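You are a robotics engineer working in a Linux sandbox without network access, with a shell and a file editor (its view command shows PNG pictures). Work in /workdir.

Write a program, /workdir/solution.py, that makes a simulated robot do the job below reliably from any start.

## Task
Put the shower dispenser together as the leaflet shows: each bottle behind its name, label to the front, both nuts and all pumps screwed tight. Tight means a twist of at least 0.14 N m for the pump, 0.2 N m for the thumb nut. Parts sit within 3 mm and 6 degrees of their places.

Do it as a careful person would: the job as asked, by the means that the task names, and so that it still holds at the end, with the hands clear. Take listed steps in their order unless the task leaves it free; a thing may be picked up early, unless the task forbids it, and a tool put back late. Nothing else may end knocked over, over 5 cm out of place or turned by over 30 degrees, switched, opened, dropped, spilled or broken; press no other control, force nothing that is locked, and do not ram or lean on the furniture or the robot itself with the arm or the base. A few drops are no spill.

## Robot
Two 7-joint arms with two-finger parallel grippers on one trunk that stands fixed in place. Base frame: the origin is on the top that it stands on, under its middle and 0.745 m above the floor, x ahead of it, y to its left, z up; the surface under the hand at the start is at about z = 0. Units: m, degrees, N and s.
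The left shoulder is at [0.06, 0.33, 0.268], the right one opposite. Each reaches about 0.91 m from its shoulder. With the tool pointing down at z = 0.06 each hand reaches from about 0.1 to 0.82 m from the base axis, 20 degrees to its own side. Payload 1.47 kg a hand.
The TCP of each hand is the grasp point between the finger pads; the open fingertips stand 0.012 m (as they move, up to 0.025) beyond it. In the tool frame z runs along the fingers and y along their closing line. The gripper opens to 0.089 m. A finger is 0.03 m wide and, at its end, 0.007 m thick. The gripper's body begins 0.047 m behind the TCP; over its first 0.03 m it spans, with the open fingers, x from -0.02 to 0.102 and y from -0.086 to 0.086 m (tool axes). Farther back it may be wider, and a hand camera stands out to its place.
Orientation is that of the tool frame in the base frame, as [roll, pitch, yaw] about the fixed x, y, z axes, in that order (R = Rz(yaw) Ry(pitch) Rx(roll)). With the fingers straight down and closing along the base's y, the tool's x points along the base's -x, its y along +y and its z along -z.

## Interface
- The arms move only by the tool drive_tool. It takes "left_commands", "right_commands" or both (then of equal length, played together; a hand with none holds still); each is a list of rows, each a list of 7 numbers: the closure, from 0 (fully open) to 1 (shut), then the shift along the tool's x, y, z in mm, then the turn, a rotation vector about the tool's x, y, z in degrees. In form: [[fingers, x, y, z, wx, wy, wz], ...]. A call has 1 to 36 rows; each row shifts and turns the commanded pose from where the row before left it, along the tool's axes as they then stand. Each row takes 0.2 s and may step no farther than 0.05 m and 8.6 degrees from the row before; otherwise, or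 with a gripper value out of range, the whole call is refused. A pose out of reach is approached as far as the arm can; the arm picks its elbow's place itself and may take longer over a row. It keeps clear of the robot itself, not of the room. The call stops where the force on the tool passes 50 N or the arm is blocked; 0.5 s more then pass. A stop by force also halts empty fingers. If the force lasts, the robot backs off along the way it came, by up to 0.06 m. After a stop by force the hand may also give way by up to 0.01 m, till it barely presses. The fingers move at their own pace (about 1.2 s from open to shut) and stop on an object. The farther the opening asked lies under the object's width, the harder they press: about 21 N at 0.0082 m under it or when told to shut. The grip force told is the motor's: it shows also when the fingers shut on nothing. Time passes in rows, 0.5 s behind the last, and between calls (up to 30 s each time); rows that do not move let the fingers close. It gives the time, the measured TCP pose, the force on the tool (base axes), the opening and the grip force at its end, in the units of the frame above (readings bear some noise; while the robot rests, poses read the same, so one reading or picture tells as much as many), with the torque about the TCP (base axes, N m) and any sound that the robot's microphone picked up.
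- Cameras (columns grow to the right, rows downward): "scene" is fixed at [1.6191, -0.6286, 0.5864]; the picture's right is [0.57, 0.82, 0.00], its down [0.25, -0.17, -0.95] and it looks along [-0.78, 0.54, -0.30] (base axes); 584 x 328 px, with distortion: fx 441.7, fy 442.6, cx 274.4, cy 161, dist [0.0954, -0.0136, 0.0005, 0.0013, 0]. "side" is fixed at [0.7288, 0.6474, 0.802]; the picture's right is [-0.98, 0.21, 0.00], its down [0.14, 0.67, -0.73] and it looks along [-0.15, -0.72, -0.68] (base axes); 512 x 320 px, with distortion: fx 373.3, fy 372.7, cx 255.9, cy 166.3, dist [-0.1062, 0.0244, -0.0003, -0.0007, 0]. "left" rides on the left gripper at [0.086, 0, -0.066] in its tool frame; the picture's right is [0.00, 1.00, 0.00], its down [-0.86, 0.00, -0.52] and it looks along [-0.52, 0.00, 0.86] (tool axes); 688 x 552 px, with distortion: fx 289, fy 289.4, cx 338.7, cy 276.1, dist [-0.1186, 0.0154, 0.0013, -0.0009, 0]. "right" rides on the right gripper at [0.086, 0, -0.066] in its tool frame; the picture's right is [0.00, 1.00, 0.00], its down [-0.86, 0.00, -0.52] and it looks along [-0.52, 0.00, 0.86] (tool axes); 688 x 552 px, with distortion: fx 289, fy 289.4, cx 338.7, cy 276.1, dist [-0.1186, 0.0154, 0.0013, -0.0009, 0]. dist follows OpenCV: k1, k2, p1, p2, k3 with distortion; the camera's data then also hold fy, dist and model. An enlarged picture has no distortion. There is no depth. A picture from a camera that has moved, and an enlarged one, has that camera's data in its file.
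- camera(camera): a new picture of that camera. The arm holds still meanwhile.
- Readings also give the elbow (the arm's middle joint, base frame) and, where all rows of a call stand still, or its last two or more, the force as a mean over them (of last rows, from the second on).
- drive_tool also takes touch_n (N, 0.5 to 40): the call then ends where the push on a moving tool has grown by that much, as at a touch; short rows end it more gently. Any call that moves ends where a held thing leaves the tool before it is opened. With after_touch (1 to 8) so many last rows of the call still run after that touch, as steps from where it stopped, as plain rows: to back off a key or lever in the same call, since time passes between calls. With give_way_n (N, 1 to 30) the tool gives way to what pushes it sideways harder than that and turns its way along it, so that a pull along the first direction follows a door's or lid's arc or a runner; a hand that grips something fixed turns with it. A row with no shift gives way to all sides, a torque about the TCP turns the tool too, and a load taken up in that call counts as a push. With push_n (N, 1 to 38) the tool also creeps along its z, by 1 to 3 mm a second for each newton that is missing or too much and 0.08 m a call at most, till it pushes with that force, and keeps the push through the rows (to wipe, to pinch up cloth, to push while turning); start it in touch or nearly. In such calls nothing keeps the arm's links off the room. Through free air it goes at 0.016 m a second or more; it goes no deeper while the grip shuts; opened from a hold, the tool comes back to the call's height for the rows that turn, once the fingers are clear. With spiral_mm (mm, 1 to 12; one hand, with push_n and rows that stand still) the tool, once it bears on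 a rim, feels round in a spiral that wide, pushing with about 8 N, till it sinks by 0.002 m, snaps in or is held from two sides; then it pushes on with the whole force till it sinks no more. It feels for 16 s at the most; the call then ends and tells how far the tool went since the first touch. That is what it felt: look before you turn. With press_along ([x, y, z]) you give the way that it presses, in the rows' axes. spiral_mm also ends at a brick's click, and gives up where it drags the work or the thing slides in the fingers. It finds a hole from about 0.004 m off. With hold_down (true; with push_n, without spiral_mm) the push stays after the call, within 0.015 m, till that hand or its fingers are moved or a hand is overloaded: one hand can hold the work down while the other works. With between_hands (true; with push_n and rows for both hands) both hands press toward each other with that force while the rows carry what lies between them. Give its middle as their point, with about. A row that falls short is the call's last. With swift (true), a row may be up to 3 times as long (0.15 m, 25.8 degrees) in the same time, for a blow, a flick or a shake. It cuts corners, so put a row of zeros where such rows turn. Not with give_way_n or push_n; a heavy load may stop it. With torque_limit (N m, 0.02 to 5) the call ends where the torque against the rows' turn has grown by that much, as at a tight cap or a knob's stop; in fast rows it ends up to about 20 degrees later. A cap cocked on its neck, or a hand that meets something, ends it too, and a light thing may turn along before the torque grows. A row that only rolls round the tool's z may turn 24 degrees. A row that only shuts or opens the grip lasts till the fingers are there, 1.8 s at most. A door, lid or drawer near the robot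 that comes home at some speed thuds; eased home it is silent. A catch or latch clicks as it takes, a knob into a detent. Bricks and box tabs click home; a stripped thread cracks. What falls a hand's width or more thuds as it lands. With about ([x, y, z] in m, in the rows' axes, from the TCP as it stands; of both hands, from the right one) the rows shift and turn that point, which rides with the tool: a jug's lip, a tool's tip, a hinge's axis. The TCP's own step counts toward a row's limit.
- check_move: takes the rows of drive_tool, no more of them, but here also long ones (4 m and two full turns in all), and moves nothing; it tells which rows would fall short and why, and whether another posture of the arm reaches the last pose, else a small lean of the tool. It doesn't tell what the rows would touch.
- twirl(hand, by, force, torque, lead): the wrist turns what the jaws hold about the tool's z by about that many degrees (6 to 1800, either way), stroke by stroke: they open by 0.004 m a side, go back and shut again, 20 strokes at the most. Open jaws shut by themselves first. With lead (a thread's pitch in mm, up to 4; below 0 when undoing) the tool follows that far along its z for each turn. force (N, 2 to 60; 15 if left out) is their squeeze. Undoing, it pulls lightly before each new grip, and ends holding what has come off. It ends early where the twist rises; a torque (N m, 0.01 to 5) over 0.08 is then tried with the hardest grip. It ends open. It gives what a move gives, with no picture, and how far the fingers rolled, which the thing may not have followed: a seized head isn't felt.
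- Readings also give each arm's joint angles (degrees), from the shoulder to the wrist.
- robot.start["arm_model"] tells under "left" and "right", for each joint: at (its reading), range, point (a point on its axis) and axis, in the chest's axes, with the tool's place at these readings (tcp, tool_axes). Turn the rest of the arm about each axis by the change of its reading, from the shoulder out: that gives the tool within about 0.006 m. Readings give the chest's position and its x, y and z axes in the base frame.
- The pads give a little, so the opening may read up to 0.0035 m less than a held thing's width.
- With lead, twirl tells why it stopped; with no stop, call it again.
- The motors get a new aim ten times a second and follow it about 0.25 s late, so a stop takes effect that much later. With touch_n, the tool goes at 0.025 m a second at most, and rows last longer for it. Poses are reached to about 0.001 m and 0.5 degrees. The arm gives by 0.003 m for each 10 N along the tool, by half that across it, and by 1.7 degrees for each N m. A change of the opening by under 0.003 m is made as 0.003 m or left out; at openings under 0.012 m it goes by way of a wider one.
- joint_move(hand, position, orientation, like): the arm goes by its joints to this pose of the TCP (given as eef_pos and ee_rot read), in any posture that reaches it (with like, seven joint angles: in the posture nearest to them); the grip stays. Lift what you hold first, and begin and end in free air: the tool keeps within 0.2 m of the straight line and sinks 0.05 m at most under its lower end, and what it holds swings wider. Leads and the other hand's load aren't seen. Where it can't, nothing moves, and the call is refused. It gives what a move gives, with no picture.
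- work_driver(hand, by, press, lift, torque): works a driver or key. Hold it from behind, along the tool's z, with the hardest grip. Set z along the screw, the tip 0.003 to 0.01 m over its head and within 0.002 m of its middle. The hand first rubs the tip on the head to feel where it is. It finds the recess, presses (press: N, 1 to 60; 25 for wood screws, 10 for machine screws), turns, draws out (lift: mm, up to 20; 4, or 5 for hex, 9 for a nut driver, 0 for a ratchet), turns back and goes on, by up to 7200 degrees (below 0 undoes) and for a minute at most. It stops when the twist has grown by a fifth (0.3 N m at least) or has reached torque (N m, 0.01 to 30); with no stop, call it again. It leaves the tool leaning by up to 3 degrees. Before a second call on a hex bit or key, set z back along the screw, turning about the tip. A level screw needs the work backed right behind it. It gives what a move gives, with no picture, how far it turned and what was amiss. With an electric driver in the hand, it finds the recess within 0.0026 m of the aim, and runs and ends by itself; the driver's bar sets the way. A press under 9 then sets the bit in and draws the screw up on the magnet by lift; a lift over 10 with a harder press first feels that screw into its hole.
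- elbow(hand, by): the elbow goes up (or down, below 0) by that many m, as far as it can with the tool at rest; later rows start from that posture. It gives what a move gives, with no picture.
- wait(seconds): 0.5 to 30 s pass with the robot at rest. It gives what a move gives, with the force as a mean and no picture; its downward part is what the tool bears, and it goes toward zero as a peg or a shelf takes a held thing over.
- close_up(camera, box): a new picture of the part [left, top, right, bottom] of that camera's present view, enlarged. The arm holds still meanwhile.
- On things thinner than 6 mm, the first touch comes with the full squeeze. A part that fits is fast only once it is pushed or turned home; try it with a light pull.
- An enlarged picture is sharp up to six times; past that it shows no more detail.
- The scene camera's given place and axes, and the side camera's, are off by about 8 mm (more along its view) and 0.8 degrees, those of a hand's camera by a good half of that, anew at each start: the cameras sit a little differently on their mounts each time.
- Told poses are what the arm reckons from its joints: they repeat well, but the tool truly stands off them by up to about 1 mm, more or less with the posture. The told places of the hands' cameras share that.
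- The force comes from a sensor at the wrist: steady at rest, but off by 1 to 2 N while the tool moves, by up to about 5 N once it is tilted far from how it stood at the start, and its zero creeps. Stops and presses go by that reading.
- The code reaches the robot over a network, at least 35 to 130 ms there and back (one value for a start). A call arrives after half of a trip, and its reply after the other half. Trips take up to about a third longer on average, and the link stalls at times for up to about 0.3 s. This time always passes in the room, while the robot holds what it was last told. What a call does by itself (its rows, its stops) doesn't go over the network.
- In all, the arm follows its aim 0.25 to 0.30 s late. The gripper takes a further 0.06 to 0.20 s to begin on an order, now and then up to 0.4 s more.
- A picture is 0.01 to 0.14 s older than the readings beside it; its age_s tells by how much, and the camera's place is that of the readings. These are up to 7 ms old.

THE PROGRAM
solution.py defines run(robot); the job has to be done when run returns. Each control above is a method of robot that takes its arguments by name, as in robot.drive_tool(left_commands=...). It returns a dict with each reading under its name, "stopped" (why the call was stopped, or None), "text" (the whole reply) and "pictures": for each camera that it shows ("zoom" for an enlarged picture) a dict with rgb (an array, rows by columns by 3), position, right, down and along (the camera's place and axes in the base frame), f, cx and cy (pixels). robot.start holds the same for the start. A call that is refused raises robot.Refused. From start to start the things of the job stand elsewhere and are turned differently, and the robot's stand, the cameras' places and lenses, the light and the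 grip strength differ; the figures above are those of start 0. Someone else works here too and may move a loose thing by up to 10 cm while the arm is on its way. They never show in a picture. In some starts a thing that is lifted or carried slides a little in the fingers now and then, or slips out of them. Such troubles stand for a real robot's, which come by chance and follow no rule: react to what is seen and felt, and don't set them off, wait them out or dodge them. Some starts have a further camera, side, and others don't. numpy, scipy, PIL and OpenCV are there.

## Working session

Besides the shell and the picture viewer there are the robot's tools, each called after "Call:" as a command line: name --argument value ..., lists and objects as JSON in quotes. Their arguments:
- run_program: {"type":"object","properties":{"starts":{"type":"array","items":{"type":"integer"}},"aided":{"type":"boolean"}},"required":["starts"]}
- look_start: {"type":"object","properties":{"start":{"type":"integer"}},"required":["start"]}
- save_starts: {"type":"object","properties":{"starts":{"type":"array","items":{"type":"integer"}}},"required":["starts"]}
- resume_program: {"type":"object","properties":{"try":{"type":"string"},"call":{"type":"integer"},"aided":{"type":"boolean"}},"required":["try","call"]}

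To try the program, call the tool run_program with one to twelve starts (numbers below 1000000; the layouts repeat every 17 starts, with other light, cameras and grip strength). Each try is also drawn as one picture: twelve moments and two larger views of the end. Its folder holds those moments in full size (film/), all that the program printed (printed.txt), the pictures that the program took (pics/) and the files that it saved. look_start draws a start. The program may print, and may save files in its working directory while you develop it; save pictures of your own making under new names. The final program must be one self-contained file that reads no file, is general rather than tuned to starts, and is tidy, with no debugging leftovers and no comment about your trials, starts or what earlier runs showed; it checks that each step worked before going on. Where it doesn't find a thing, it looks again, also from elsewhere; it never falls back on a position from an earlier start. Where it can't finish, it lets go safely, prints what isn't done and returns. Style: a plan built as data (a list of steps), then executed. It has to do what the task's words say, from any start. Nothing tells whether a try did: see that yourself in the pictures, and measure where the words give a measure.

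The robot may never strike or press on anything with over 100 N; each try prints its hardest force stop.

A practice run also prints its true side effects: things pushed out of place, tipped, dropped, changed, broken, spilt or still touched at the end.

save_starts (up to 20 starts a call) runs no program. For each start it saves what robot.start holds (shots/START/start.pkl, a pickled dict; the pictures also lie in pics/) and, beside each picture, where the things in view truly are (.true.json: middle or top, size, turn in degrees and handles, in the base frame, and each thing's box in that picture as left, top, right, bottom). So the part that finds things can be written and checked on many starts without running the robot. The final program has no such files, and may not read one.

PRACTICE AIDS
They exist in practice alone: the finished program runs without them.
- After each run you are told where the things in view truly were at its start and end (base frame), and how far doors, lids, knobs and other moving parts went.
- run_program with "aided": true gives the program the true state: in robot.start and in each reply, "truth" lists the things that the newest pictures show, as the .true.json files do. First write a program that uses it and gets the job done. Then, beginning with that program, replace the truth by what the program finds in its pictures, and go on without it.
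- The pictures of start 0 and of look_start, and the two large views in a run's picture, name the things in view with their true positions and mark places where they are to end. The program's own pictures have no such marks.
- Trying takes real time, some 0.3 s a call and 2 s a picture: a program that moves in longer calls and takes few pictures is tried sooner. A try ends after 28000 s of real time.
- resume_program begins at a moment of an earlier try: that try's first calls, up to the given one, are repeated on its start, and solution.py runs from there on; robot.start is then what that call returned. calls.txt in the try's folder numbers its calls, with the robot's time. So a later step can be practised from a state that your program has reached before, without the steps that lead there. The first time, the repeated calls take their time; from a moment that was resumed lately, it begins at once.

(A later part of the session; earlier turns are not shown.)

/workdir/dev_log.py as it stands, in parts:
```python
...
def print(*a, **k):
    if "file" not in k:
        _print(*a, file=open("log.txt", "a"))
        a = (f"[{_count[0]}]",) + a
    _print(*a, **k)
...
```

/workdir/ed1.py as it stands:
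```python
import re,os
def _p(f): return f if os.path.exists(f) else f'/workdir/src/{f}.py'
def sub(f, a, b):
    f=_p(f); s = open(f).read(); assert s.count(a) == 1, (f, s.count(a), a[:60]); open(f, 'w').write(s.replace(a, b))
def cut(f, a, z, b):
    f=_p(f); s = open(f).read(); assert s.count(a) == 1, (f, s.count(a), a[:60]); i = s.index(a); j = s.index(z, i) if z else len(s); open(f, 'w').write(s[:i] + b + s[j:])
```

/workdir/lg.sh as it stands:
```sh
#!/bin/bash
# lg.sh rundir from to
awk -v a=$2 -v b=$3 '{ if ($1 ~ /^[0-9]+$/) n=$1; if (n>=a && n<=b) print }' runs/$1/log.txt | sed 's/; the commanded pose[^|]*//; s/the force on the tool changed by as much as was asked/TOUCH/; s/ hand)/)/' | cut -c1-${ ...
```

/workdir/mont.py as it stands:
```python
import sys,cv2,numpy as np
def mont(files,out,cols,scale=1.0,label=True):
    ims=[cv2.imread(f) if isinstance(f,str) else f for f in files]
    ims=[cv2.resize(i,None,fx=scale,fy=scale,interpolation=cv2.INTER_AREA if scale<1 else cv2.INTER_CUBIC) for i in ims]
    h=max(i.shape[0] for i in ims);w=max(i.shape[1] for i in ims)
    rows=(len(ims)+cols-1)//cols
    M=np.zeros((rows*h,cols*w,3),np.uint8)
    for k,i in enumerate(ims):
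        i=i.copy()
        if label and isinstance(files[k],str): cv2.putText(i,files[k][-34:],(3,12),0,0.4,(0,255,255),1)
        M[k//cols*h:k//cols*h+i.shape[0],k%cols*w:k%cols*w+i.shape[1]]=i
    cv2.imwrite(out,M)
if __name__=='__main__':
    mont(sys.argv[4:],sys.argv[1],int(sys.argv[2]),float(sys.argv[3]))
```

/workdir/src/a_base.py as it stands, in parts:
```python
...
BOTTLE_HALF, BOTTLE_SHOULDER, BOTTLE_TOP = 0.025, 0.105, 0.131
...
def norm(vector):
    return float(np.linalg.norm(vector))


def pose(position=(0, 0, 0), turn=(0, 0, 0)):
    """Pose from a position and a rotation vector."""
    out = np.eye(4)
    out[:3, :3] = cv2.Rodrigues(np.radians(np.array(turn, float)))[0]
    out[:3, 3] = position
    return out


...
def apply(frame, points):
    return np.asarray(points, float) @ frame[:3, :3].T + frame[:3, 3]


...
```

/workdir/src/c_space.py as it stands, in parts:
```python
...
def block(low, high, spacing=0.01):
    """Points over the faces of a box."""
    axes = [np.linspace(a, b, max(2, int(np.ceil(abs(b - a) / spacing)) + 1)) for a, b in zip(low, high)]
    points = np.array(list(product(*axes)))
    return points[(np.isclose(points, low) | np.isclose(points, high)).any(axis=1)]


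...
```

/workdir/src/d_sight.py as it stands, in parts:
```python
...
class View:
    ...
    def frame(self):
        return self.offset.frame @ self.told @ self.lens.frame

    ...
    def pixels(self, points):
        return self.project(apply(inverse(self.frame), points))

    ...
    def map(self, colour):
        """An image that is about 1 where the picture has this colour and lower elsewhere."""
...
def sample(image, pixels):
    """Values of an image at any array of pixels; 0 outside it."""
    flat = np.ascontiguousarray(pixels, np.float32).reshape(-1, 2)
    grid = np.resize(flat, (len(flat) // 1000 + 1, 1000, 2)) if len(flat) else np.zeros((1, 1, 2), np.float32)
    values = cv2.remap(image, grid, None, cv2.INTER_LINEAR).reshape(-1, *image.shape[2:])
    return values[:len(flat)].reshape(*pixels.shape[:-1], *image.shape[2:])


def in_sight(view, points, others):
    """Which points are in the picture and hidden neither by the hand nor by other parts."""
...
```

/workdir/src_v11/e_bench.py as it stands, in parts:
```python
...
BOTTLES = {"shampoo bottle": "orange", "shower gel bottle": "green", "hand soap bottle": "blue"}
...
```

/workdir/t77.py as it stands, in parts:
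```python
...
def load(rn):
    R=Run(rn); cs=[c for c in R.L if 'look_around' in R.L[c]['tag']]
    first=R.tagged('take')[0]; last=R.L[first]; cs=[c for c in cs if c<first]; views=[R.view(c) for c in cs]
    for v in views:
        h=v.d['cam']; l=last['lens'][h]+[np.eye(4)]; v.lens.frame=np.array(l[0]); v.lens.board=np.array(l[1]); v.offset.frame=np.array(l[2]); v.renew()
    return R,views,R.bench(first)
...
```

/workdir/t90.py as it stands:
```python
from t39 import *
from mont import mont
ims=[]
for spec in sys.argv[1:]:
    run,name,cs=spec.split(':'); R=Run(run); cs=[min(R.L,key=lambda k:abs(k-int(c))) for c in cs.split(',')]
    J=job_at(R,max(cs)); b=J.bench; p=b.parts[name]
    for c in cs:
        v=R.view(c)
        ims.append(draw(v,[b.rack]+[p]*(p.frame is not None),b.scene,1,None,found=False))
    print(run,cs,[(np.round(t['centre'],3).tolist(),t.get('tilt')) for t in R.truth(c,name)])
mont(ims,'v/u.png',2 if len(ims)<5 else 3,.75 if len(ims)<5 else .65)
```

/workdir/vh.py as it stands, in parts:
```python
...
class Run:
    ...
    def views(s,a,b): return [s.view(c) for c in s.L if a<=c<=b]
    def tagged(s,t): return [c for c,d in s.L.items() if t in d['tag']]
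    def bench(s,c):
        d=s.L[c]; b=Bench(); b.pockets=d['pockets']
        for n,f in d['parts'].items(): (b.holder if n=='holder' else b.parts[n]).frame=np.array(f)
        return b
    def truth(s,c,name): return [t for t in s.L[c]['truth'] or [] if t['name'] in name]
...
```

Call:
run_program --starts '[65,74,83,43,45,68]' --aided true

```text
start 65: the program ran to its end; ended at 427 s after 251 calls; force stops 0; side effects: none; picture: runs/051_start65/film.png
truly, at the start (base frame, m): shampoo bottle middle [0.56, -0.288, 0.075], turned 96.0 degrees; shower gel bottle middle [0.47, -0.23, 0.075], turned 82.0 degrees; hand soap bottle middle [0.65, -0.346, 0.075], turned 94.0 degrees; locking bar middle [0.655, -0.03, 0.024], turned 90.0 degrees; pump middle [0.635, 0.247, 0.091], turned -180.0 degrees; pump middle [0.56, 0.247, 0.091], turned -180.0 degrees; pump middle [0.485, 0.247, 0.091], turned -180.0 degrees; thumb nut middle [0.65, 0.16, 0.017], turned 90.0 degrees; thumb nut middle [0.569, 0.142, 0.017], turned 69.0 degrees; shower dispenser leaflet middle [0.226, 0.042, 0.133], turned 95.0 degrees; dispenser holder middle [0.515, -0.03, 0.077], turned 90.0 degrees
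truly, at the end (base frame, m): shampoo bottle middle [0.514, -0.101, 0.087], turned 90.0 degrees; shower gel bottle middle [0.514, -0.031, 0.087], turned 90.0 degrees; hand soap bottle middle [0.65, -0.346, 0.075], turned 94.0 degrees; locking bar middle [0.655, -0.03, 0.024], turned 90.0 degrees; pump middle [0.635, 0.247, 0.091], turned -180.0 degrees; pump middle [0.56, 0.247, 0.091], turned -180.0 degrees; pump middle [0.485, 0.247, 0.091], turned -180.0 degrees; thumb nut middle [0.65, 0.16, 0.017], turned 90.0 degrees; thumb nut middle [0.569, 0.142, 0.017], turned 69.0 degrees; shower dispenser leaflet middle [0.226, 0.042, 0.133], turned 95.0 degrees
[77] stand the shower gel bottle behind its name: the right hand did not arrive (stopped in row 4 (right hand): the held thing left the tool; the commanded pose is now the measured one)
[116] STAGED FALL of hand soap bottle [0.651, -0.347, 0.291]
[116] stand the hand soap bottle behind its name: the right hand did not arrive (the held thing left the tool)
[138] stand the hand soap bottle behind its name: the label of the hand soap bottle is not to be found
[160] stand the hand soap bottle behind its name: the label of the hand soap bottle is not to be found
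[182] stand the hand soap bottle behind its name: the label of the hand soap bottle is not to be found
[204] stand the hand soap bottle behind its name: the label of the hand soap bottle is not to be found
[226] stand the hand soap bottle behind its name: the label of the hand soap bottle is not to be found
[248] stand the hand soap bottle behind its name: the label of the hand soap bottle is not to be found
[249] GAVE UP stand the hand soap bottle behind its name
[251] Not done: stand the hand soap bottle behind its name; lay the locking bar over the necks; set thumb nut 1 on its thread; set thumb nut 2 on its thread; set pump 1 on its thread; set pump 2 on its thread; set pump 3 on its thread; clear the hands
[251] real time 520 cpu 100 turned []

start 74: the program ran to its end; ended at 2293 s after 1225 calls; force stops 0; side effects: none; picture: runs/051_start74/film.png
truly, at the start (base frame, m): shampoo bottle middle [0.263, -0.175, 0.075], turned 51.0 degrees; shower gel bottle middle [0.221, -0.064, 0.075], turned 56.0 degrees; hand soap bottle middle [0.286, -0.28, 0.075], turned 49.0 degrees; locking bar middle [0.513, -0.06, 0.024], turned 45.0 degrees; pump middle [0.695, 0.15, 0.091], turned 135.0 degrees; pump middle [0.642, 0.203, 0.091], turned 135.0 degrees; pump middle [0.588, 0.256, 0.091], turned 135.0 degrees; thumb nut middle [0.644, 0.093, 0.017], turned 11.0 degrees; thumb nut middle [0.587, 0.134, 0.017], turned 45.0 degrees; shower dispenser leaflet middle [0.269, 0.297, 0.133], turned 67.0 degrees; dispenser holder middle [0.414, 0.039, 0.077], turned 45.0 degrees; beige work board middle [0.445, 0.007, 0.061], turned 45.0 degrees
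truly, at the end (base frame, m): shampoo bottle middle [0.364, -0.011, 0.087], turned 45.0 degrees; shower gel bottle middle [0.413, 0.039, 0.087], turned 46.0 degrees; hand soap bottle middle [0.464, 0.088, 0.087], turned 45.0 degrees; locking bar middle [0.413, 0.04, 0.129], turned 45.0 degrees; pump middle [0.469, 0.083, 0.116], turned 43.0 degrees; pump middle [0.959, 0.399, 0.014], turned -54.0 degrees; pump middle [0.369, -0.016, 0.116], turned 43.0 degrees; thumb nut middle [0.5, 0.125, 0.146], turned 50.0 degrees; thumb nut middle [0.611, 0.215, 0.017], turned 49.0 degrees; shower dispenser leaflet middle [0.269, 0.297, 0.133], turned 67.0 degrees
[96] NOTE heard: thud
[98] STAGED FALL of hand soap bottle [0.33, -0.188, 0.304]
[98] stand the hand soap bottle behind its name: the right hand did not arrive (the held thing left the tool)
[232] set thumb nut 1 on its thread: the fingers did not close on the thumb nut 1
[277] NOTE heard: thud
[279] STAGED FALL of pump 2 [0.632, 0.195, 0.36]
[279] set thumb nut 1 on its thread: the left hand did not arrive (the held thing left the tool)
[367] set thumb nut 1 on its thread: the pump 2 is not to be found
[419] set thumb nut 1 on its thread: the pump 2 is not to be found
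[471] set thumb nut 1 on its thread: the pump 2 is not to be found
[523] set thumb nut 1 on its thread: the pump 2 is not to be found
[575] set thumb nut 1 on its thread: the pump 2 is not to be found
[575] GAVE UP set thumb nut 1 on its thread
[585] STAGED FALL of thumb nut 2 [0.644, 0.091, 0.068]
[585] set thumb nut 2 on its thread: the left hand did not arrive (the held thing left the tool)
[642] NOTE heard: thud
[644] STAGED FALL of pump 1 [0.52, 0.176, 0.295]
[644] set pump 1 on its thread: the left hand did not arrive (the held thing left the tool)
[755] set pump 2 on its thread: the pump 2 is not to be found
[807] set pump 2 on its thread: the pump 2 is not to be found
[859] set pump 2 on its thread: the pump 2 is not to be found
[911] set pump 2 on its thread: the pump 2 is not to be found
[963] set pump 2 on its thread: the pump 2 is not to be found
[1015] set pump 2 on its thread: the pump 2 is not to be found
[1067] set pump 2 on its thread: the pump 2 is not to be found
[1067] GAVE UP set pump 2 on its thread
[1076] NOTE heard: thud
[1078] STAGED FALL of pump 3 [0.554, 0.113, 0.287]
[1078] set pump 3 on its thread: the left hand did not arrive (the held thing left the tool)
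[1225] The dispenser is put together.
[1225] real time 2503 cpu 535 turned []

start 83: the program ran to its end; ended at 986 s after 532 calls; force stops 0; side effects: none; picture: runs/051_start83/film.png
truly, at the start (base frame, m): shampoo bottle middle [0.671, -0.161, 0.075], turned 141.0 degrees; shower gel bottle middle [0.566, -0.184, 0.075], turned 127.0 degrees; hand soap bottle middle [0.775, -0.138, 0.075], turned 139.0 degrees; locking bar middle [0.555, 0.089, 0.024], turned 135.0 degrees; pump middle [0.345, 0.27, 0.091], turned -135.0 degrees; pump middle [0.292, 0.217, 0.091], turned -135.0 degrees; pump middle [0.239, 0.164, 0.091], turned -135.0 degrees; thumb nut middle [0.429, 0.225, 0.017], turned 180.0 degrees; thumb nut middle [0.361, 0.163, 0.017], turned 135.0 degrees; shower dispenser leaflet middle [0.271, -0.186, 0.076], turned 135.0 degrees; dispenser holder middle [0.456, -0.011, 0.077], turned 135.0 degrees; beige work board middle [0.488, 0.021, 0.061], turned 135.0 degrees
truly, at the end (base frame, m): shampoo bottle middle [0.505, -0.06, 0.087], turned 135.0 degrees; shower gel bottle middle [0.456, -0.011, 0.087], turned 135.0 degrees; hand soap bottle middle [0.408, 0.039, 0.087], turned 135.0 degrees; locking bar middle [0.457, -0.011, 0.129], turned 135.0 degrees; pump middle [0.413, 0.044, 0.116], turned 132.0 degrees; pump middle [0.461, -0.006, 0.116], turned 133.0 degrees; pump middle [0.309, 0.067, 0.023], turned -89.0 degrees; thumb nut middle [0.543, -0.097, 0.146], turned -133.0 degrees; thumb nut middle [0.37, 0.076, 0.146], turned 141.0 degrees; shower dispenser leaflet middle [0.271, -0.187, 0.076], turned 135.0 degrees
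[112] STAGED FALL of locking bar [0.554, 0.089, 0.192]
[112] lay the locking bar over the necks: the left hand did not arrive (the held thing left the tool)
[154] STAGED FALL of thumb nut 1 [0.428, 0.225, 0.066]
[154] set thumb nut 1 on its thread: the left hand did not arrive (the held thing left the tool)
[223] NOTE heard: thud
[225] STAGED FALL of pump 1 [0.386, 0.041, 0.296]
[225] set pump 1 on its thread: the left hand did not arrive (the held thing left the tool)
[249] set pump 1 on its thread: no hand can get the pump 1 to its place
[273] set pump 1 on its thread: no hand can get the pump 1 to its place
[297] set pump 1 on its thread: no hand can get the pump 1 to its place
[325] set pump 1 on its thread: the pump 1 is not where it was seen
[355] set pump 1 on its thread: the fingers met something on the way to the pump 1
[379] set pump 1 on its thread: no hand can get the pump 1 to its place
[379] GAVE UP set pump 1 on its thread
[407] NOTE heard: thud
[409] STAGED FALL of pump 3 [0.394, 0.09, 0.29]
[409] set pump 3 on its thread: the left hand did not arrive (the held thing left the tool)
[433] set pump 3 on its thread: no hand can get the pump 3 to its place
[532] The dispenser is put together.
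[532] real time 1225 cpu 266 turned []

start 43: the program ran to its end; ended at 1083 s after 545 calls; force stops 0; side effects: none; picture: runs/051_start43/film.png
truly, at the start (base frame, m): shampoo bottle middle [0.51, -0.238, 0.075], turned 96.0 degrees; shower gel bottle middle [0.42, -0.18, 0.075], turned 82.0 degrees; hand soap bottle middle [0.6, -0.296, 0.075], turned 94.0 degrees; locking bar middle [0.605, 0.02, 0.024], turned 90.0 degrees; pump middle [0.585, 0.297, 0.091], turned -180.0 degrees; pump middle [0.51, 0.297, 0.091], turned -180.0 degrees; pump middle [0.435, 0.297, 0.091], turned -180.0 degrees; thumb nut middle [0.6, 0.21, 0.017], turned 90.0 degrees; thumb nut middle [0.52, 0.21, 0.017], turned 90.0 degrees; shower dispenser leaflet middle [0.197, 0.035, 0.133], turned 94.0 degrees; dispenser holder middle [0.465, 0.02, 0.077], turned 90.0 degrees; beige work board middle [0.51, 0.02, 0.061], turned 90.0 degrees
truly, at the end (base frame, m): shampoo bottle middle [0.465, -0.05, 0.087], turned 90.0 degrees; shower gel bottle middle [0.465, 0.021, 0.087], turned 90.0 degrees; hand soap bottle middle [0.466, 0.091, 0.087], turned 90.0 degrees; locking bar middle [0.464, 0.021, 0.129], turned 90.0 degrees; pump middle [0.473, 0.091, 0.116], turned 89.0 degrees; pump middle [0.472, 0.021, 0.116], turned 88.0 degrees; pump middle [0.473, -0.05, 0.116], turned 86.0 degrees; thumb nut middle [0.465, -0.102, 0.146], turned 81.0 degrees; thumb nut middle [0.465, 0.142, 0.146], turned 159.0 degrees
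[110] NOTE heard: thud
[112] STAGED FALL of locking bar [0.478, 0.018, 0.19]
[112] lay the locking bar over the necks: the left hand did not arrive (the held thing left the tool)
[180] lay the locking bar over the necks: the locking bar does not go down on its seat
[223] lay the locking bar over the necks: the locking bar does not go down on its seat
[308] NOTE heard: thud
[310] STAGED FALL of pump 1 [0.461, -0.009, 0.297]
[310] set pump 1 on its thread: the left hand did not arrive (the held thing left the tool)
[423] NOTE heard: thud
[425] STAGED FALL of pump 2 [0.477, 0.097, 0.297]
[425] set pump 2 on its thread: the left hand did not arrive (the held thing left the tool)
[465] NOTE the left upper arm leant on something, up to 9 N
[545] The dispenser is put together.
[545] real time 1441 cpu 156 turned []

start 45: the program ran to its end; ended at 1388 s after 780 calls; force stops 0; side effects: none; picture: runs/051_start45/film.png
truly, at the start (base frame, m): shampoo bottle middle [0.542, -0.249, 0.075], turned 98.0 degrees; shower gel bottle middle [0.47, -0.18, 0.075], turned 82.0 degrees; hand soap bottle middle [0.666, -0.307, 0.075], turned 111.0 degrees; locking bar middle [0.655, 0.02, 0.024], turned 90.0 degrees; pump middle [0.635, 0.297, 0.091], turned -180.0 degrees; pump middle [0.56, 0.297, 0.091], turned -180.0 degrees; pump middle [0.485, 0.297, 0.091], turned -180.0 degrees; thumb nut middle [0.65, 0.21, 0.017], turned 90.0 degrees; thumb nut middle [0.57, 0.21, 0.017], turned 90.0 degrees; shower dispenser leaflet middle [0.259, 0.072, 0.133], turned 99.0 degrees; dispenser holder middle [0.515, 0.02, 0.077], turned 90.0 degrees; beige work board middle [0.56, 0.02, 0.061], turned 90.0 degrees
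truly, at the end (base frame, m): shampoo bottle middle [0.515, -0.049, 0.087], turned 90.0 degrees; shower gel bottle middle [0.516, 0.019, 0.087], turned 90.0 degrees; hand soap bottle middle [0.515, 0.091, 0.087], turned 90.0 degrees; locking bar middle [0.516, 0.021, 0.129], turned 90.0 degrees; pump middle [0.523, 0.09, 0.116], turned 86.0 degrees; pump middle [0.523, 0.019, 0.116], turned 88.0 degrees; pump middle [0.522, -0.05, 0.116], turned 87.0 degrees; thumb nut middle [0.515, -0.102, 0.146], turned -4.0 degrees; thumb nut middle [0.515, 0.142, 0.146], turned 83.0 degrees; shower dispenser leaflet middle [0.259, 0.072, 0.133], turned 99.0 degrees
[63] NOTE heard: thud
[65] STAGED FALL of shampoo bottle [0.526, -0.121, 0.304]
[65] stand the shampoo bottle behind its name: the right hand did not arrive (the held thing left the tool)
[156] stand the hand soap bottle behind its name: the right hand did not arrive (stopped in row 4 (right hand): the held thing left the tool; the commanded pose is now the measured one)
[178] NOTE heard: thud | stopped in row 8 (right hand): the held thing left the tool; the commanded pose is now the measured one
[178] stand the hand soap bottle behind its name: the right hand did not arrive (stopped in row 8 (right hand): the held thing left the tool; the commanded pose is now the measured one)
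[233] STAGED FALL of thumb nut 1 [0.65, 0.21, 0.066]
[233] set thumb nut 1 on its thread: the left hand did not arrive (the held thing left the tool)
[287] STAGED FALL of thumb nut 2 [0.573, 0.207, 0.07]
[287] set thumb nut 2 on its thread: the left hand did not arrive (the held thing left the tool)
[324] set thumb nut 2 on its thread: the left hand did not arrive (stopped in row 4 (left hand): the held thing left the tool; the commanded pose is now the measured one)
[418] NOTE heard: thud
[420] STAGED FALL of pump 1 [0.494, 0.191, 0.295]
[420] set pump 1 on its thread: the left hand did not arrive (the held thing left the tool)
[592] NOTE heard: thud
[594] STAGED FALL of pump 3 [0.532, 0.117, 0.294]
[594] set pump 3 on its thread: the left hand did not arrive (the held thing left the tool)
[674] set pump 3 on its thread: the fingers did not close on the pump 3
[780] The dispenser is put together.
[780] real time 1651 cpu 302 turned []

start 68: the program ran to its end; ended at 1618 s after 889 calls; force stops 0; side effects: none; picture: runs/051_start68/film.png
truly, at the start (base frame, m): shampoo bottle middle [0.56, -0.288, 0.075], turned 96.0 degrees; shower gel bottle middle [0.47, -0.23, 0.075], turned 82.0 degrees; hand soap bottle middle [0.642, -0.324, 0.075], turned 167.0 degrees; locking bar middle [0.655, -0.03, 0.024], turned 90.0 degrees; pump middle [0.635, 0.247, 0.091], turned -180.0 degrees; pump middle [0.56, 0.247, 0.091], turned -180.0 degrees; pump middle [0.485, 0.247, 0.091], turned -180.0 degrees; thumb nut middle [0.65, 0.16, 0.017], turned 90.0 degrees; thumb nut middle [0.57, 0.16, 0.017], turned 90.0 degrees; shower dispenser leaflet middle [0.235, 0.001, 0.133], turned 105.0 degrees; dispenser holder middle [0.515, -0.03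, 0.077], turned 90.0 degrees; beige work board middle [0.56, -0.03, 0.061], turned 90.0 degrees
truly, at the end (base frame, m): shampoo bottle middle [0.515, -0.1, 0.087], turned 90.0 degrees; shower gel bottle middle [0.515, -0.03, 0.087], turned 90.0 degrees; hand soap bottle middle [0.514, 0.04, 0.087], turned 91.0 degrees; locking bar middle [0.516, -0.031, 0.129], turned 90.0 degrees; pump middle [0.544, 0.068, 0.029], turned -146.0 degrees; pump middle [0.522, -0.031, 0.116], turned 87.0 degrees; pump middle [0.523, -0.101, 0.116], turned 85.0 degrees; thumb nut middle [0.515, -0.152, 0.146], turned 81.0 degrees; thumb nut middle [0.515, 0.092, 0.146], turned 92.0 degrees
[106] NOTE heard: thud
[108] STAGED FALL of locking bar [0.529, -0.031, 0.19]
[108] lay the locking bar over the necks: the right hand did not arrive (the held thing left the tool)
[190] set thumb nut 1 on its thread: the left hand did not arrive (stopped in row 1 (left hand): the held thing left the tool; the commanded pose is now the measured one)
[248] STAGED FALL of thumb nut 2 [0.569, 0.158, 0.068]
[248] set thumb nut 2 on its thread: the left hand did not arrive (the held thing left the tool)
[302] NOTE heard: thud
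[304] STAGED FALL of pump 1 [0.511, -0.058, 0.297]
[304] set pump 1 on its thread: the left hand did not arrive (the held thing left the tool)
[420] NOTE heard: thud
[422] STAGED FALL of pump 2 [0.535, 0.094, 0.296]
[422] set pump 2 on its thread: the left hand did not arrive (the held thing left the tool)
[573] NOTE heard: thud
[575] STAGED FALL of pump 3 [0.531, 0.065, 0.293]
[575] set pump 3 on its thread: the left hand did not arrive (the held thing left the tool)
[627] set pump 3 on its thread: the pump 3 is not to be found
[679] set pump 3 on its thread: the pump 3 is not to be found
[731] set pump 3 on its thread: the pump 3 is not to be found
[783] set pump 3 on its thread: the pump 3 is not to be found
[835] set pump 3 on its thread: the pump 3 is not to be found
[887] set pump 3 on its thread: the pump 3 is not to be found
[887] GAVE UP set pump 3 on its thread
[889] The dispenser is put together.
[889] real time 1896 cpu 357 turned []
```

```bash
cd /workdir
./lg.sh 051_start65 105 139 190 | grep -v "drive [23] "; python3 t90.py "051_start65:hand soap bottle:120,126,129,132,135,138"
```

```text
105 camera right check<fit_part
  # follow_holder holder None {'holder': 0.94} [-0.1, 0.0, -0.0, -0.0, -0.0, -0.0]
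  # recheck shower gel bottle 0.92 {'shower gel bottle': 0.92} [0.8, -0.4, 1.4, -0.0, -0.0, 0.3]
  # STEP stand the hand soap bottle behind its name
106 216 r drive 5 {'swift': 1.0} [0.5133, -0.0306, 0.3196] [179.6, -0.2, 30.3] F [0.1, 0.2, 0.5] M [-0.03, 0.02, 0.0] op 0.0505 0.0 j [25, 10, -3, 5] 
107 218 r joint 0  [0.6504, -0.3486, 0.3197] [-179.8, 0.3, 3.7] F [0.9, -0.2, 0.4] M [0.01, 0.11, 0.01] op 0.0505 0.1 j [-2, 0, 0, -6] 
108 219 r drive 5  [0.6506, -0.3441, 0.2138] [179.6, -0.1, 3.8] F [0.1, 0.2, 0.4] M [-0.02, 0.02, 0.01] op 0.0505 0.2 j [-1, 0, 0, -5] 
109 camera right take<fit_part
  # recheck hand soap bottle 0.97 {'hand soap bottle': 0.97} [0.3, 0.3, -0.0, 0.0, 0.0, 0.4]
111 224 r drive 16 {'touch_n': 5.0} [0.6516, -0.3465, 0.1392] [-179.7, -0.2, 3.8] F [0.2, 0.4, 0.5] M [-0.05, 0.04, 0.0] op 0.0505 0.1 j [-2, 0, 0, -6] 
112 226 r drive 1  [0.6516, -0.3465, 0.1391] [-179.7, -0.2, 4.1] F [0.2, 0.3, 0.6] M [-0.06, 0.02, 0.0] op 0.0232 27.8 j [-2, 0, 0, -6] 
113 227 r drive 4  [0.6516, -0.3464, 0.1692] [180.0, 0.0, 4.1] F [0.5, 0.5, -0.1] M [-0.08, 0.08, 0.0] op 0.0232 28.4 j [-1, 0, 0, -6] 
114 229 r drive 5  [0.6513, -0.3464, 0.2908] [180.0, -0.2, 4.1] F [0.1, 0.5, 0.5] M [-0.07, 0.02, 0.0] op 0.0324 0.1 j [-2, 0, 0, -6] 
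115 230 r drive 1  [0.6512, -0.3463, 0.2909] [180.0, -0.2, 4.1] F [0.2, 0.3, 0.4] M [-0.04, 0.03, 0.0] op 0.0365 0.0 j [-2, 0, 0, -6] 
116 232 r drive 1  [0.6512, -0.3463, 0.2908] [180.0, -0.2, 4.1] F [0.3, 0.5, 0.4] M [-0.06, 0.05, -0.01] op 0.0 20.2 j [-2, 0, 0, -6] 
STAGED FALL of hand soap bottle [0.651, -0.347, 0.291]
stand the hand soap bottle behind its name: the right hand did not arrive (the held thing left the tool)
117 233 r drive 1  [0.6512, -0.3463, 0.2908] [180.0, -0.2, 4.1] F [0.4, 0.4, 0.6] M [-0.05, 0.07, -0.01] op 0.014 0.1 j [-2, 0, 0, -6] 
  # STEP stand the hand soap bottle behind its name
118 236 r drive 11 {'swift': 1.0} [0.6014, -0.2957, 0.3198] [179.8, 0.0, 138.6] F [0.3, 0.3, 0.5] M [-0.04, 0.04, 0.01] op 0.0888 0.1 j [-11, 17, -4, -132] 
119 camera right look_from<look_around
121 239 r joint 0  [0.6909, -0.2992, 0.3198] [179.9, 0.0, 47.6] F [0.4, -0.1, 0.5] M [0.02, 0.06, 0.0] op 0.0888 0.0 j [1, 4, -2, -44] 
122 camera right look_from<look_around
124 243 r joint 0  [0.6888, -0.3965, 0.3207] [180.0, 0.0, -51.1] F [0.4, 0.2, 0.4] M [-0.02, 0.06, 0.0] op 0.0888 0.0 j [-5, -2, 1, 45] 
125 camera right look_from<look_around
127 247 r joint 0  [0.5991, -0.3946, 0.3198] [-179.8, 0.1, -141.7] F [0.3, 0.2, 0.7] M [-0.02, 0.05, 0.0] op 0.0888 0.0 j [-3, -4, 1, 134] 
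128 camera right look_from<look_around
  # find hand soap bottle True {'hand soap bottle': 0.43} ('at', [136.2, -316.1, -0.2, -0.0, 0.0, 4.1])
130 258 r joint 0  [0.6747, -0.3444, 0.3205] [179.8, 0.1, 4.0] F [0.5, 0.3, 0.3] M [-0.04, 0.08, 0.0] op 0.0888 0.0 j [-2, 1, -1, -5] 
131 259 r drive 5  [0.6743, -0.345, 0.2112] [-179.9, -0.2, 3.9] F [0.7, 0.3, 0.8] M [-0.05, 0.11, 0.0] op 0.0888 0.0 j [-2, 1, 0, -5] 
132 camera right look_from<look_at_front
134 camera right look_from<look_at_front
136 camera right look_from<look_at_front
138 camera right look_from<look_at_front
stand the hand soap bottle behind its name: the label of the hand soap bottle is not to be found
139 265 r drive 5  [0.675, -0.3448, 0.2727] [-179.9, 0.0, 4.1] F [0.5, 0.4, 0.4] M [-0.06, 0.07, -0.01] op 0.0888 0.0 j [-2, 1, 0, -5] 
  # STEP stand the hand soap bottle behind its name
051_start65 [119, 125, 128, 132, 134, 138] [([0.65, -0.346, 0.075], 0)]
```

View /workdir/v/u.png

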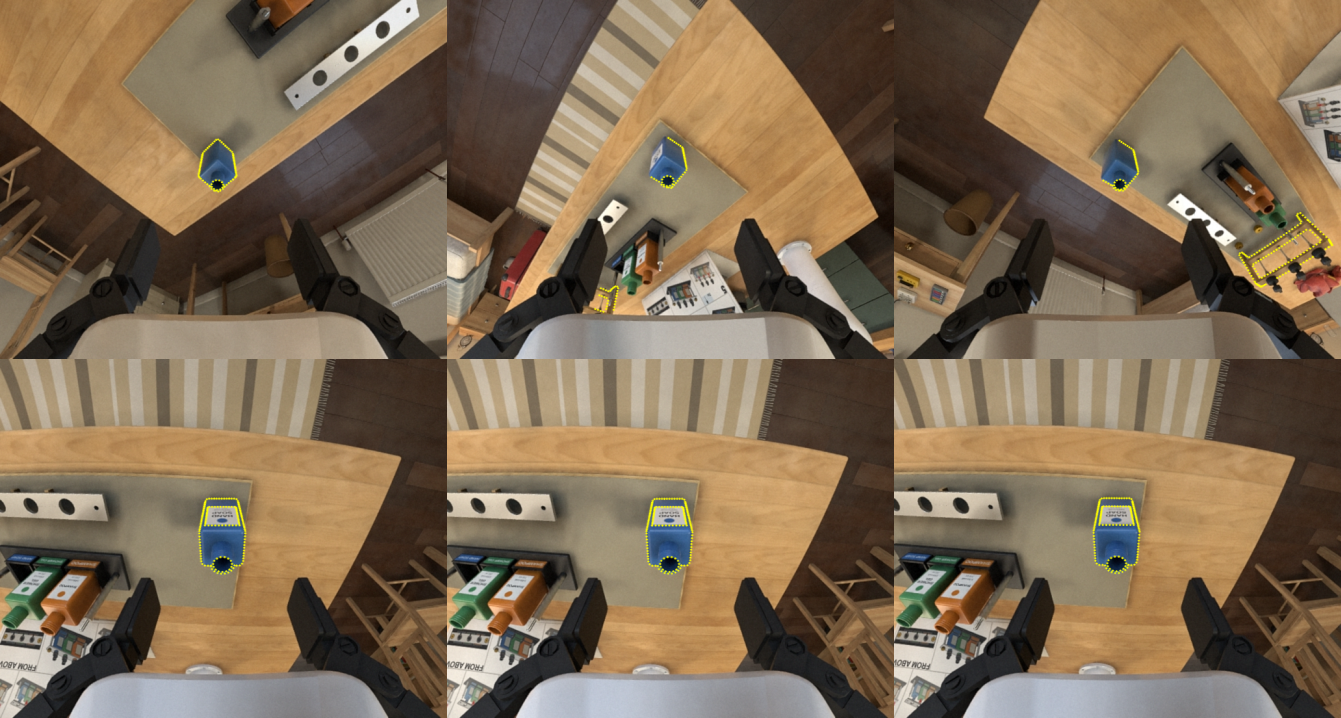

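```bash
cd /workdir && cat > t97.py <<'E'
from t39 import *
def marks_of(B,bottle,views):
    faces=[bottle.frame@pose(turn=(0,0,a)) for a in (0,90,180,270)]; out=[]
    others=[o for o in B.known if o.name!=bottle.name]
    for k,face in enumerate(faces):
        label=apply(face,block((BOTTLE_HALF,-0.012,0.045),(BOTTLE_HALF,0.012,0.075),0.008))
        for i,view in enumerate(views):
            way,seen=view.frame[:3,3]-label.mean(axis=0),in_sight(view,label,others); slant=way@face[:3,0]/norm(way)
            if slant>.22 and seen.mean()>.5:
                pale,own=(sample(view.map(c),view.pixels(label[seen])) for c in ("pale",bottle.colour))
                out.append((k,i,float(slant),float(np.median(pale-own)),float(np.median(pale)),float(np.median(own))))
    return out
if __name__=='__main__':
  R=Run('051_start65'); B=R.bench(138)
  for m in marks_of(B,B.parts['hand soap bottle'],R.views(119,132)): print(np.round(m,2).tolist())
  rows=[]
  for run in sorted(os.listdir('runs')):
    if not run[:3].isdigit() or int(run[:3])<36 or not os.path.exists(f'runs/{run}/truth.jsonl'): continue
    try:
        R=Run(run); c=R.tagged('take')[0]; B=R.bench(c); vs=R.views(0,c-1)
        for n in BOTTLES: rows+=[(run,BOTTLES[n],*m) for m in marks_of(B,B.parts[n],vs)]
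    except Exception as e: print(run,e)
  pickle.dump(rows,open('/tmp/marks.pkl','wb'))
  np.set_printoptions(precision=2)
  for col in BOTTLES.values():
    for lo,hi in ((.22,.35),(.35,.5),(.5,1)):
        for lab in (1,0):
            a=np.array([r[5:] for r in rows if r[1]==col and lo<=r[4]<hi and (r[2]==0)==lab])
            if len(a): print(col,lo,'label' if lab else 'plain',len(a),np.percentile(a[:,0],[0,1,10,50,90,99,100]))
E
time python3 t97.py
```

```text
[0.0, 1.0, 0.24, 0.46, 0.74, 0.28]
[0.0, 4.0, 0.39, 0.49, 0.75, 0.27]
[1.0, 0.0, 0.26, -0.98, -0.07, 0.9]
[1.0, 1.0, 0.24, -0.86, 0.02, 0.87]
[2.0, 0.0, 0.25, -0.25, 0.25, 0.49]
[2.0, 3.0, 0.3, -0.56, 0.09, 0.65]
[3.0, 2.0, 0.29, -0.41, 0.22, 0.63]
045_start109 list index out of range
orange 0.22 label 139 [0.32 0.77 1.2  1.45 1.51 1.52 1.52]
orange 0.22 plain 431 [-1.81 -1.73 -1.51 -1.19 -0.8  -0.14  0.84]
orange 0.35 label 39 [1.23 1.24 1.32 1.49 1.52 1.52 1.52]
orange 0.35 plain 198 [-1.84 -1.83 -1.78 -1.63 -1.36 -0.91 -0.29]
orange 0.5 label 26 [1.32 1.32 1.33 1.47 1.51 1.52 1.52]
orange 0.5 plain 480 [-1.93 -1.87 -1.83 -1.75 -1.64 -1.28  0.05]
green 0.22 label 113 [-0.2   0.35  0.79  1.    1.09  1.1   1.11]
green 0.22 plain 179 [-1.38 -1.37 -1.25 -0.94 -0.63 -0.21  0.31]
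green 0.35 label 111 [0.76 0.78 0.93 1.02 1.1  1.11 1.11]
green 0.35 plain 206 [-1.53 -1.45 -1.37 -1.22 -1.03 -0.69 -0.4 ]
green 0.5 label 79 [0.93 0.93 0.95 1.04 1.1  1.11 1.11]
green 0.5 plain 476 [-1.54 -1.51 -1.46 -1.37 -1.22 -0.88 -0.36]
blue 0.22 label 35 [-0.12  0.08  0.52  0.83  0.97  0.97  0.97]
blue 0.22 plain 161 [-1.19 -1.19 -1.03 -0.16  0.68  0.88  0.93]
blue 0.35 label 58 [0.36 0.38 0.64 0.94 0.97 0.97 0.97]
blue 0.35 plain 390 [-1.23 -1.22 -1.16 -0.8   0.    0.67  0.94]
blue 0.5 label 102 [0.42 0.44 0.83 0.95 0.97 0.97 0.97]
blue 0.5 plain 438 [-1.32 -1.3  -1.24 -1.15 -0.79  0.18  0.47]
real	1m28.338s
user	1m25.980s
sys	0m1.023s
```

```bash
cd /workdir && cat > t98.py <<'E'
from t39 import *
from mont import mont
rows=pickle.load(open('/tmp/marks.pkl','rb'))
bad=sorted([r for r in rows if r[1]=='blue' and r[2]!=0],key=lambda r:-r[5]*r[4])
low=sorted([r for r in rows if r[1]=='blue' and r[2]==0],key=lambda r:r[5])
def uniq(L,n):
    o=[]
    for r in L:
        if sum(r[0]==q[0] for q in o)<1: o.append(r)
    return o[:n]
ims=[]
for r in uniq(bad,14)+uniq(low,14):
    R=Run(r[0]); c=R.tagged('take')[0]; B=R.bench(c); v=R.view(list(R.L)[r[3]]); p=B.parts['hand soap bottle']
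    face=p.frame@pose(turn=(0,0,90*r[2])); g=np.stack(np.meshgrid(np.linspace(-.035,.035,140),np.linspace(.115,-.005,240)),-1)
    im=sample(v.raw.astype(np.float32),v.pixels(apply(face,np.dstack([np.full(g.shape[:2],.025),g])))).astype(np.uint8)[:,:,::-1].copy()
    cv2.putText(im,f"{r[0][:3]}_{r[0][9:]} f{r[2]}",(2,12),0,.45,(0,255,255)); cv2.putText(im,f"s{r[4]:.2f} m{r[5]:.2f}",(2,232),0,.45,(0,255,255)); ims.append(im)
mont(ims,'v/u.png',7)
E
python3 t98.py
```

```text
(no output)
```

View /workdir/v/u.png

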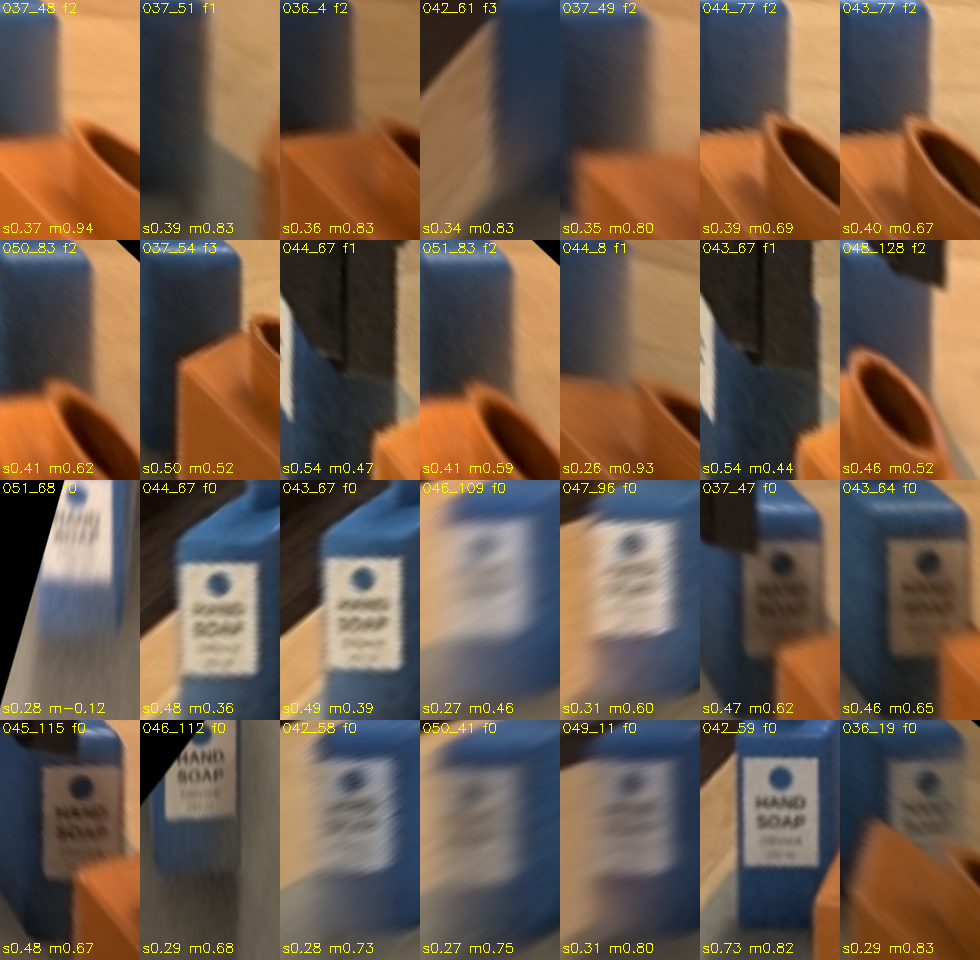

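```bash
cd /workdir && python3 - <<'E'
from ed1 import *
sub('t97.py',"vs=R.views(0,c-1)\n","""ks=[k for k in R.L if k<c]
        for k in ks: R.L[k]['lens']=R.L[c]['lens']
        vs=[R.view(k) for k in ks]
""")
E
python3 t97.py | tail -18; python3 t98.py; python3 - <<'E'
import pickle,numpy as np,collections
rows=pickle.load(open('/tmp/marks.pkl','rb')); D=collections.defaultdict(list)
for r in rows: D[r[0],r[1],r[2]].append((r[4]**2,r[5]))
np.set_printoptions(precision=2,suppress=True)
for col in ('orange','green','blue'):
    for lab in (1,0):
        a=[np.average([x[1] for x in v],weights=[x[0] for x in v]) for k,v in D.items() if k[1]==col and (k[2]==0)==lab]
        print(col,lab,len(a),np.percentile(a,[0,2,10,50,90,98,100]))
E
```

```text
orange 0.22 label 142 [0.88 0.96 1.22 1.48 1.51 1.52 1.52]
orange 0.22 plain 443 [-1.81 -1.54 -1.42 -1.15 -0.8  -0.6  -0.45]
orange 0.35 label 33 [1.09 1.13 1.45 1.51 1.52 1.52 1.52]
orange 0.35 plain 195 [-1.81 -1.81 -1.76 -1.62 -1.38 -1.25 -1.21]
orange 0.5 label 26 [1.45 1.45 1.46 1.51 1.52 1.52 1.52]
orange 0.5 plain 470 [-1.88 -1.86 -1.81 -1.74 -1.67 -1.52  0.04]
green 0.22 label 113 [0.68 0.9  0.95 1.03 1.1  1.1  1.1 ]
green 0.22 plain 179 [-1.33 -1.31 -1.17 -0.98 -0.69 -0.6  -0.47]
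green 0.35 label 112 [0.73 0.79 0.93 1.02 1.1  1.1  1.11]
green 0.35 plain 207 [-1.5  -1.43 -1.37 -1.23 -1.12 -0.92 -0.86]
green 0.5 label 77 [0.93 0.93 0.96 1.04 1.1  1.11 1.11]
green 0.5 plain 472 [-1.52 -1.5  -1.45 -1.37 -1.26 -0.51 -0.28]
blue 0.22 label 32 [0.47 0.5  0.7  0.93 0.97 0.97 0.97]
blue 0.22 plain 156 [-1.18 -1.14 -1.05 -0.08  0.55  0.7   0.79]
blue 0.35 label 63 [0.53 0.53 0.68 0.96 0.97 0.97 0.97]
blue 0.35 plain 386 [-1.23 -1.22 -1.16 -0.79  0.01  0.37  0.44]
blue 0.5 label 104 [0.74 0.86 0.93 0.97 0.97 0.97 0.97]
blue 0.5 plain 433 [-1.31 -1.28 -1.24 -1.18 -0.99 -0.04  0.08]
orange 1 85 [1.03 1.17 1.27 1.46 1.51 1.52 1.52]
orange 0 253 [-1.81 -1.8  -1.75 -1.58 -0.94 -0.75 -0.59]
green 1 85 [0.91 0.93 0.96 1.02 1.1  1.1  1.11]
green 0 180 [-1.44 -1.42 -1.4  -1.28 -1.06 -0.9  -0.47]
blue 1 37 [0.52 0.56 0.71 0.95 0.97 0.97 0.97]
blue 0 205 [-1.25 -1.22 -1.19 -0.72 -0.24  0.06  0.11]
```

View /workdir/v/u.png

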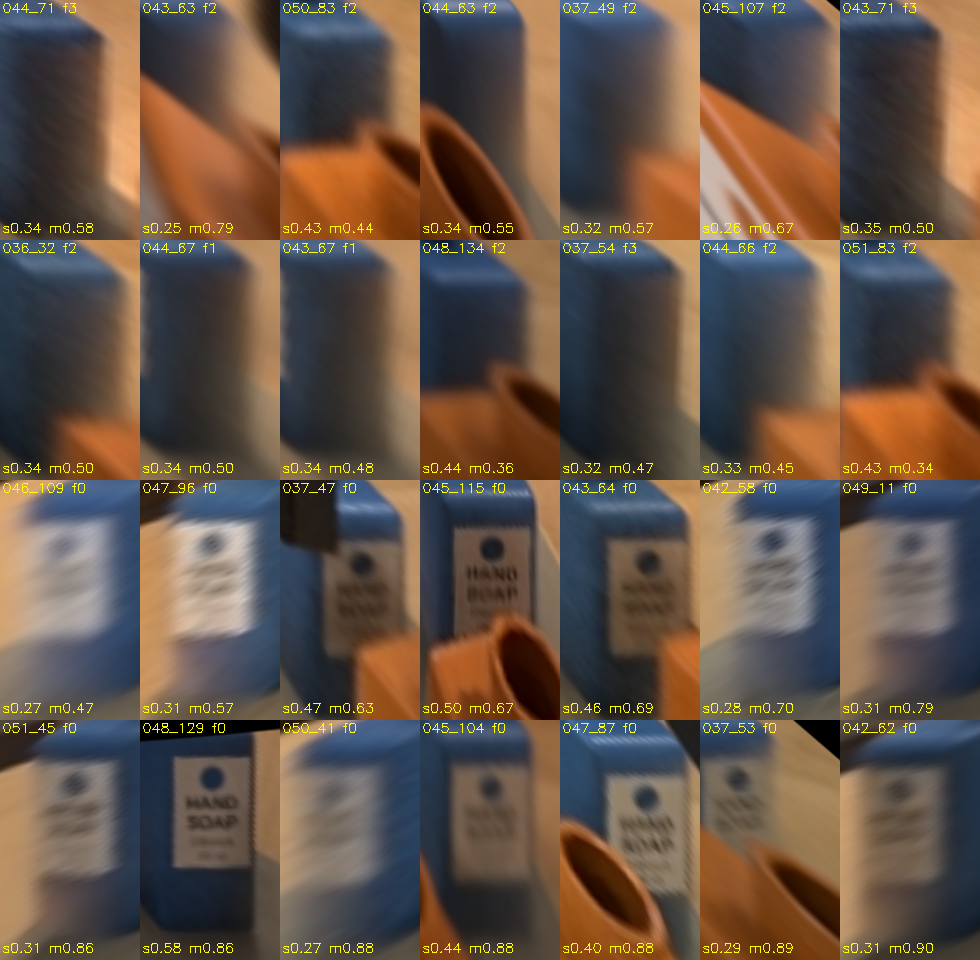

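```bash
cd /workdir && python3 - <<'E'
from ed1 import *
sub('t97.py',"float(np.median(own))))","float(np.median(own)),*np.median(sample(view.rgb,view.pixels(label[seen]))/view.lens.board,axis=0).tolist(),*np.percentile(sample(view.rgb,view.pixels(label[seen]))/view.lens.board,75,axis=0).tolist()))")
E
python3 t97.py | head -7; python3 - <<'E'
import pickle,numpy as np,collections
rows=pickle.load(open('/tmp/marks.pkl','rb'))
np.set_printoptions(precision=2,suppress=True,linewidth=200)
F={'mark':lambda r:r[5],'min':lambda r:min(r[8:11]),'min75':lambda r:min(r[11:14]),'pale':lambda r:r[6],'mix':lambda r:r[5]/2+min(min(r[8:11]),1)}
for n,f in F.items():
  for col in ('orange','green','blue'):
    print(n,col,*[f"{lo}: label {np.percentile([f(r) for r in rows if r[1]==col and r[2]==0 and lo<=r[4]<hi],[0,3,50])} plain {np.percentile([f(r) for r in rows if r[1]==col and r[2]!=0 and lo<=r[4]<hi],[50,97,100])}" for lo,hi in ((.22,.3),(.3,1))])
E
```

```text
[0.0, 1.0, 0.24, 0.46, 0.74, 0.28, 1.21, 1.33, 1.67, 1.28, 1.4, 1.74]
[0.0, 4.0, 0.39, 0.49, 0.75, 0.27, 1.15, 1.26, 1.61, 1.23, 1.34, 1.68]
[1.0, 0.0, 0.26, -0.98, -0.07, 0.9, 0.43, 0.64, 1.06, 0.45, 0.65, 1.1]
[1.0, 1.0, 0.24, -0.86, 0.02, 0.87, 0.49, 0.72, 1.18, 0.56, 0.75, 1.2]
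[2.0, 0.0, 0.25, -0.25, 0.25, 0.49, 0.42, 0.51, 0.73, 0.5, 0.57, 0.74]
[2.0, 3.0, 0.3, -0.56, 0.09, 0.65, 0.37, 0.49, 0.73, 0.41, 0.52, 0.75]
[3.0, 2.0, 0.29, -0.41, 0.22, 0.63, 0.5, 0.64, 0.95, 0.53, 0.66, 0.96]
mark orange 0.22: label [0.88 1.06 1.47] plain [-1.11 -0.65 -0.45] 0.3: label [0.99 1.17 1.51] plain [-1.71 -1.22  0.04]
mark green 0.22: label [0.92 0.92 1.02] plain [-0.92 -0.62 -0.47] 0.3: label [0.68 0.91 1.03] plain [-1.34 -1.01 -0.28]
mark blue 0.22: label [0.47 0.62 0.95] plain [0.15 0.65 0.79] 0.3: label [0.53 0.67 0.96] plain [-1.1   0.23  0.58]
min orange 0.22: label [0.68 0.75 0.99] plain [0.34 0.42 0.52] 0.3: label [0.81 0.91 1.27] plain [0.22 0.34 0.43]
min green 0.22: label [0.83 0.83 1.06] plain [0.49 0.59 0.62] 0.3: label [0.56 0.82 1.05] plain [0.38 0.52 0.64]
min blue 0.22: label [0.55 0.56 1.  ] plain [0.5  0.69 0.76] 0.3: label [0.41 0.5  1.05] plain [0.35 0.5  0.73]
min75 orange 0.22: label [0.76 0.78 1.03] plain [0.39 0.49 0.62] 0.3: label [0.9  0.95 1.34] plain [0.23 0.38 0.57]
min75 green 0.22: label [0.88 0.9  1.12] plain [0.54 0.66 0.69] 0.3: label [0.65 0.89 1.12] plain [0.39 0.58 0.79]
min75 blue 0.22: label [0.59 0.6  1.03] plain [0.59 0.85 0.87] 0.3: label [0.47 0.56 1.13] plain [0.37 0.57 0.79]
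pale orange 0.22: label [0.68 0.71 0.9 ] plain [-0.43 -0.23 -0.14] 0.3: label [0.69 0.73 0.93] plain [-0.78 -0.47  0.1 ]
pale green 0.22: label [0.77 0.78 0.91] plain [-0.14 -0.02  0.01] 0.3: label [0.58 0.71 0.9 ] plain [-0.43 -0.21  0.17]
pale blue 0.22: label [0.45 0.46 0.84] plain [0.43 0.63 0.68] 0.3: label [0.21 0.33 0.86] plain [-0.17  0.4   0.59]
mix orange 0.22: label [1.29 1.34 1.68] plain [-0.22  0.05  0.14] 0.3: label [1.5  1.56 1.75] plain [-0.63 -0.28  0.42]
mix green 0.22: label [1.31 1.34 1.5 ] plain [0.04 0.25 0.3 ] 0.3: label [0.93 1.29 1.5 ] plain [-0.29  0.01  0.36]
mix blue 0.22: label [0.9  0.91 1.44] plain [0.56 0.98 1.16] 0.3: label [0.73 0.85 1.48] plain [-0.18  0.56  1.01]
```

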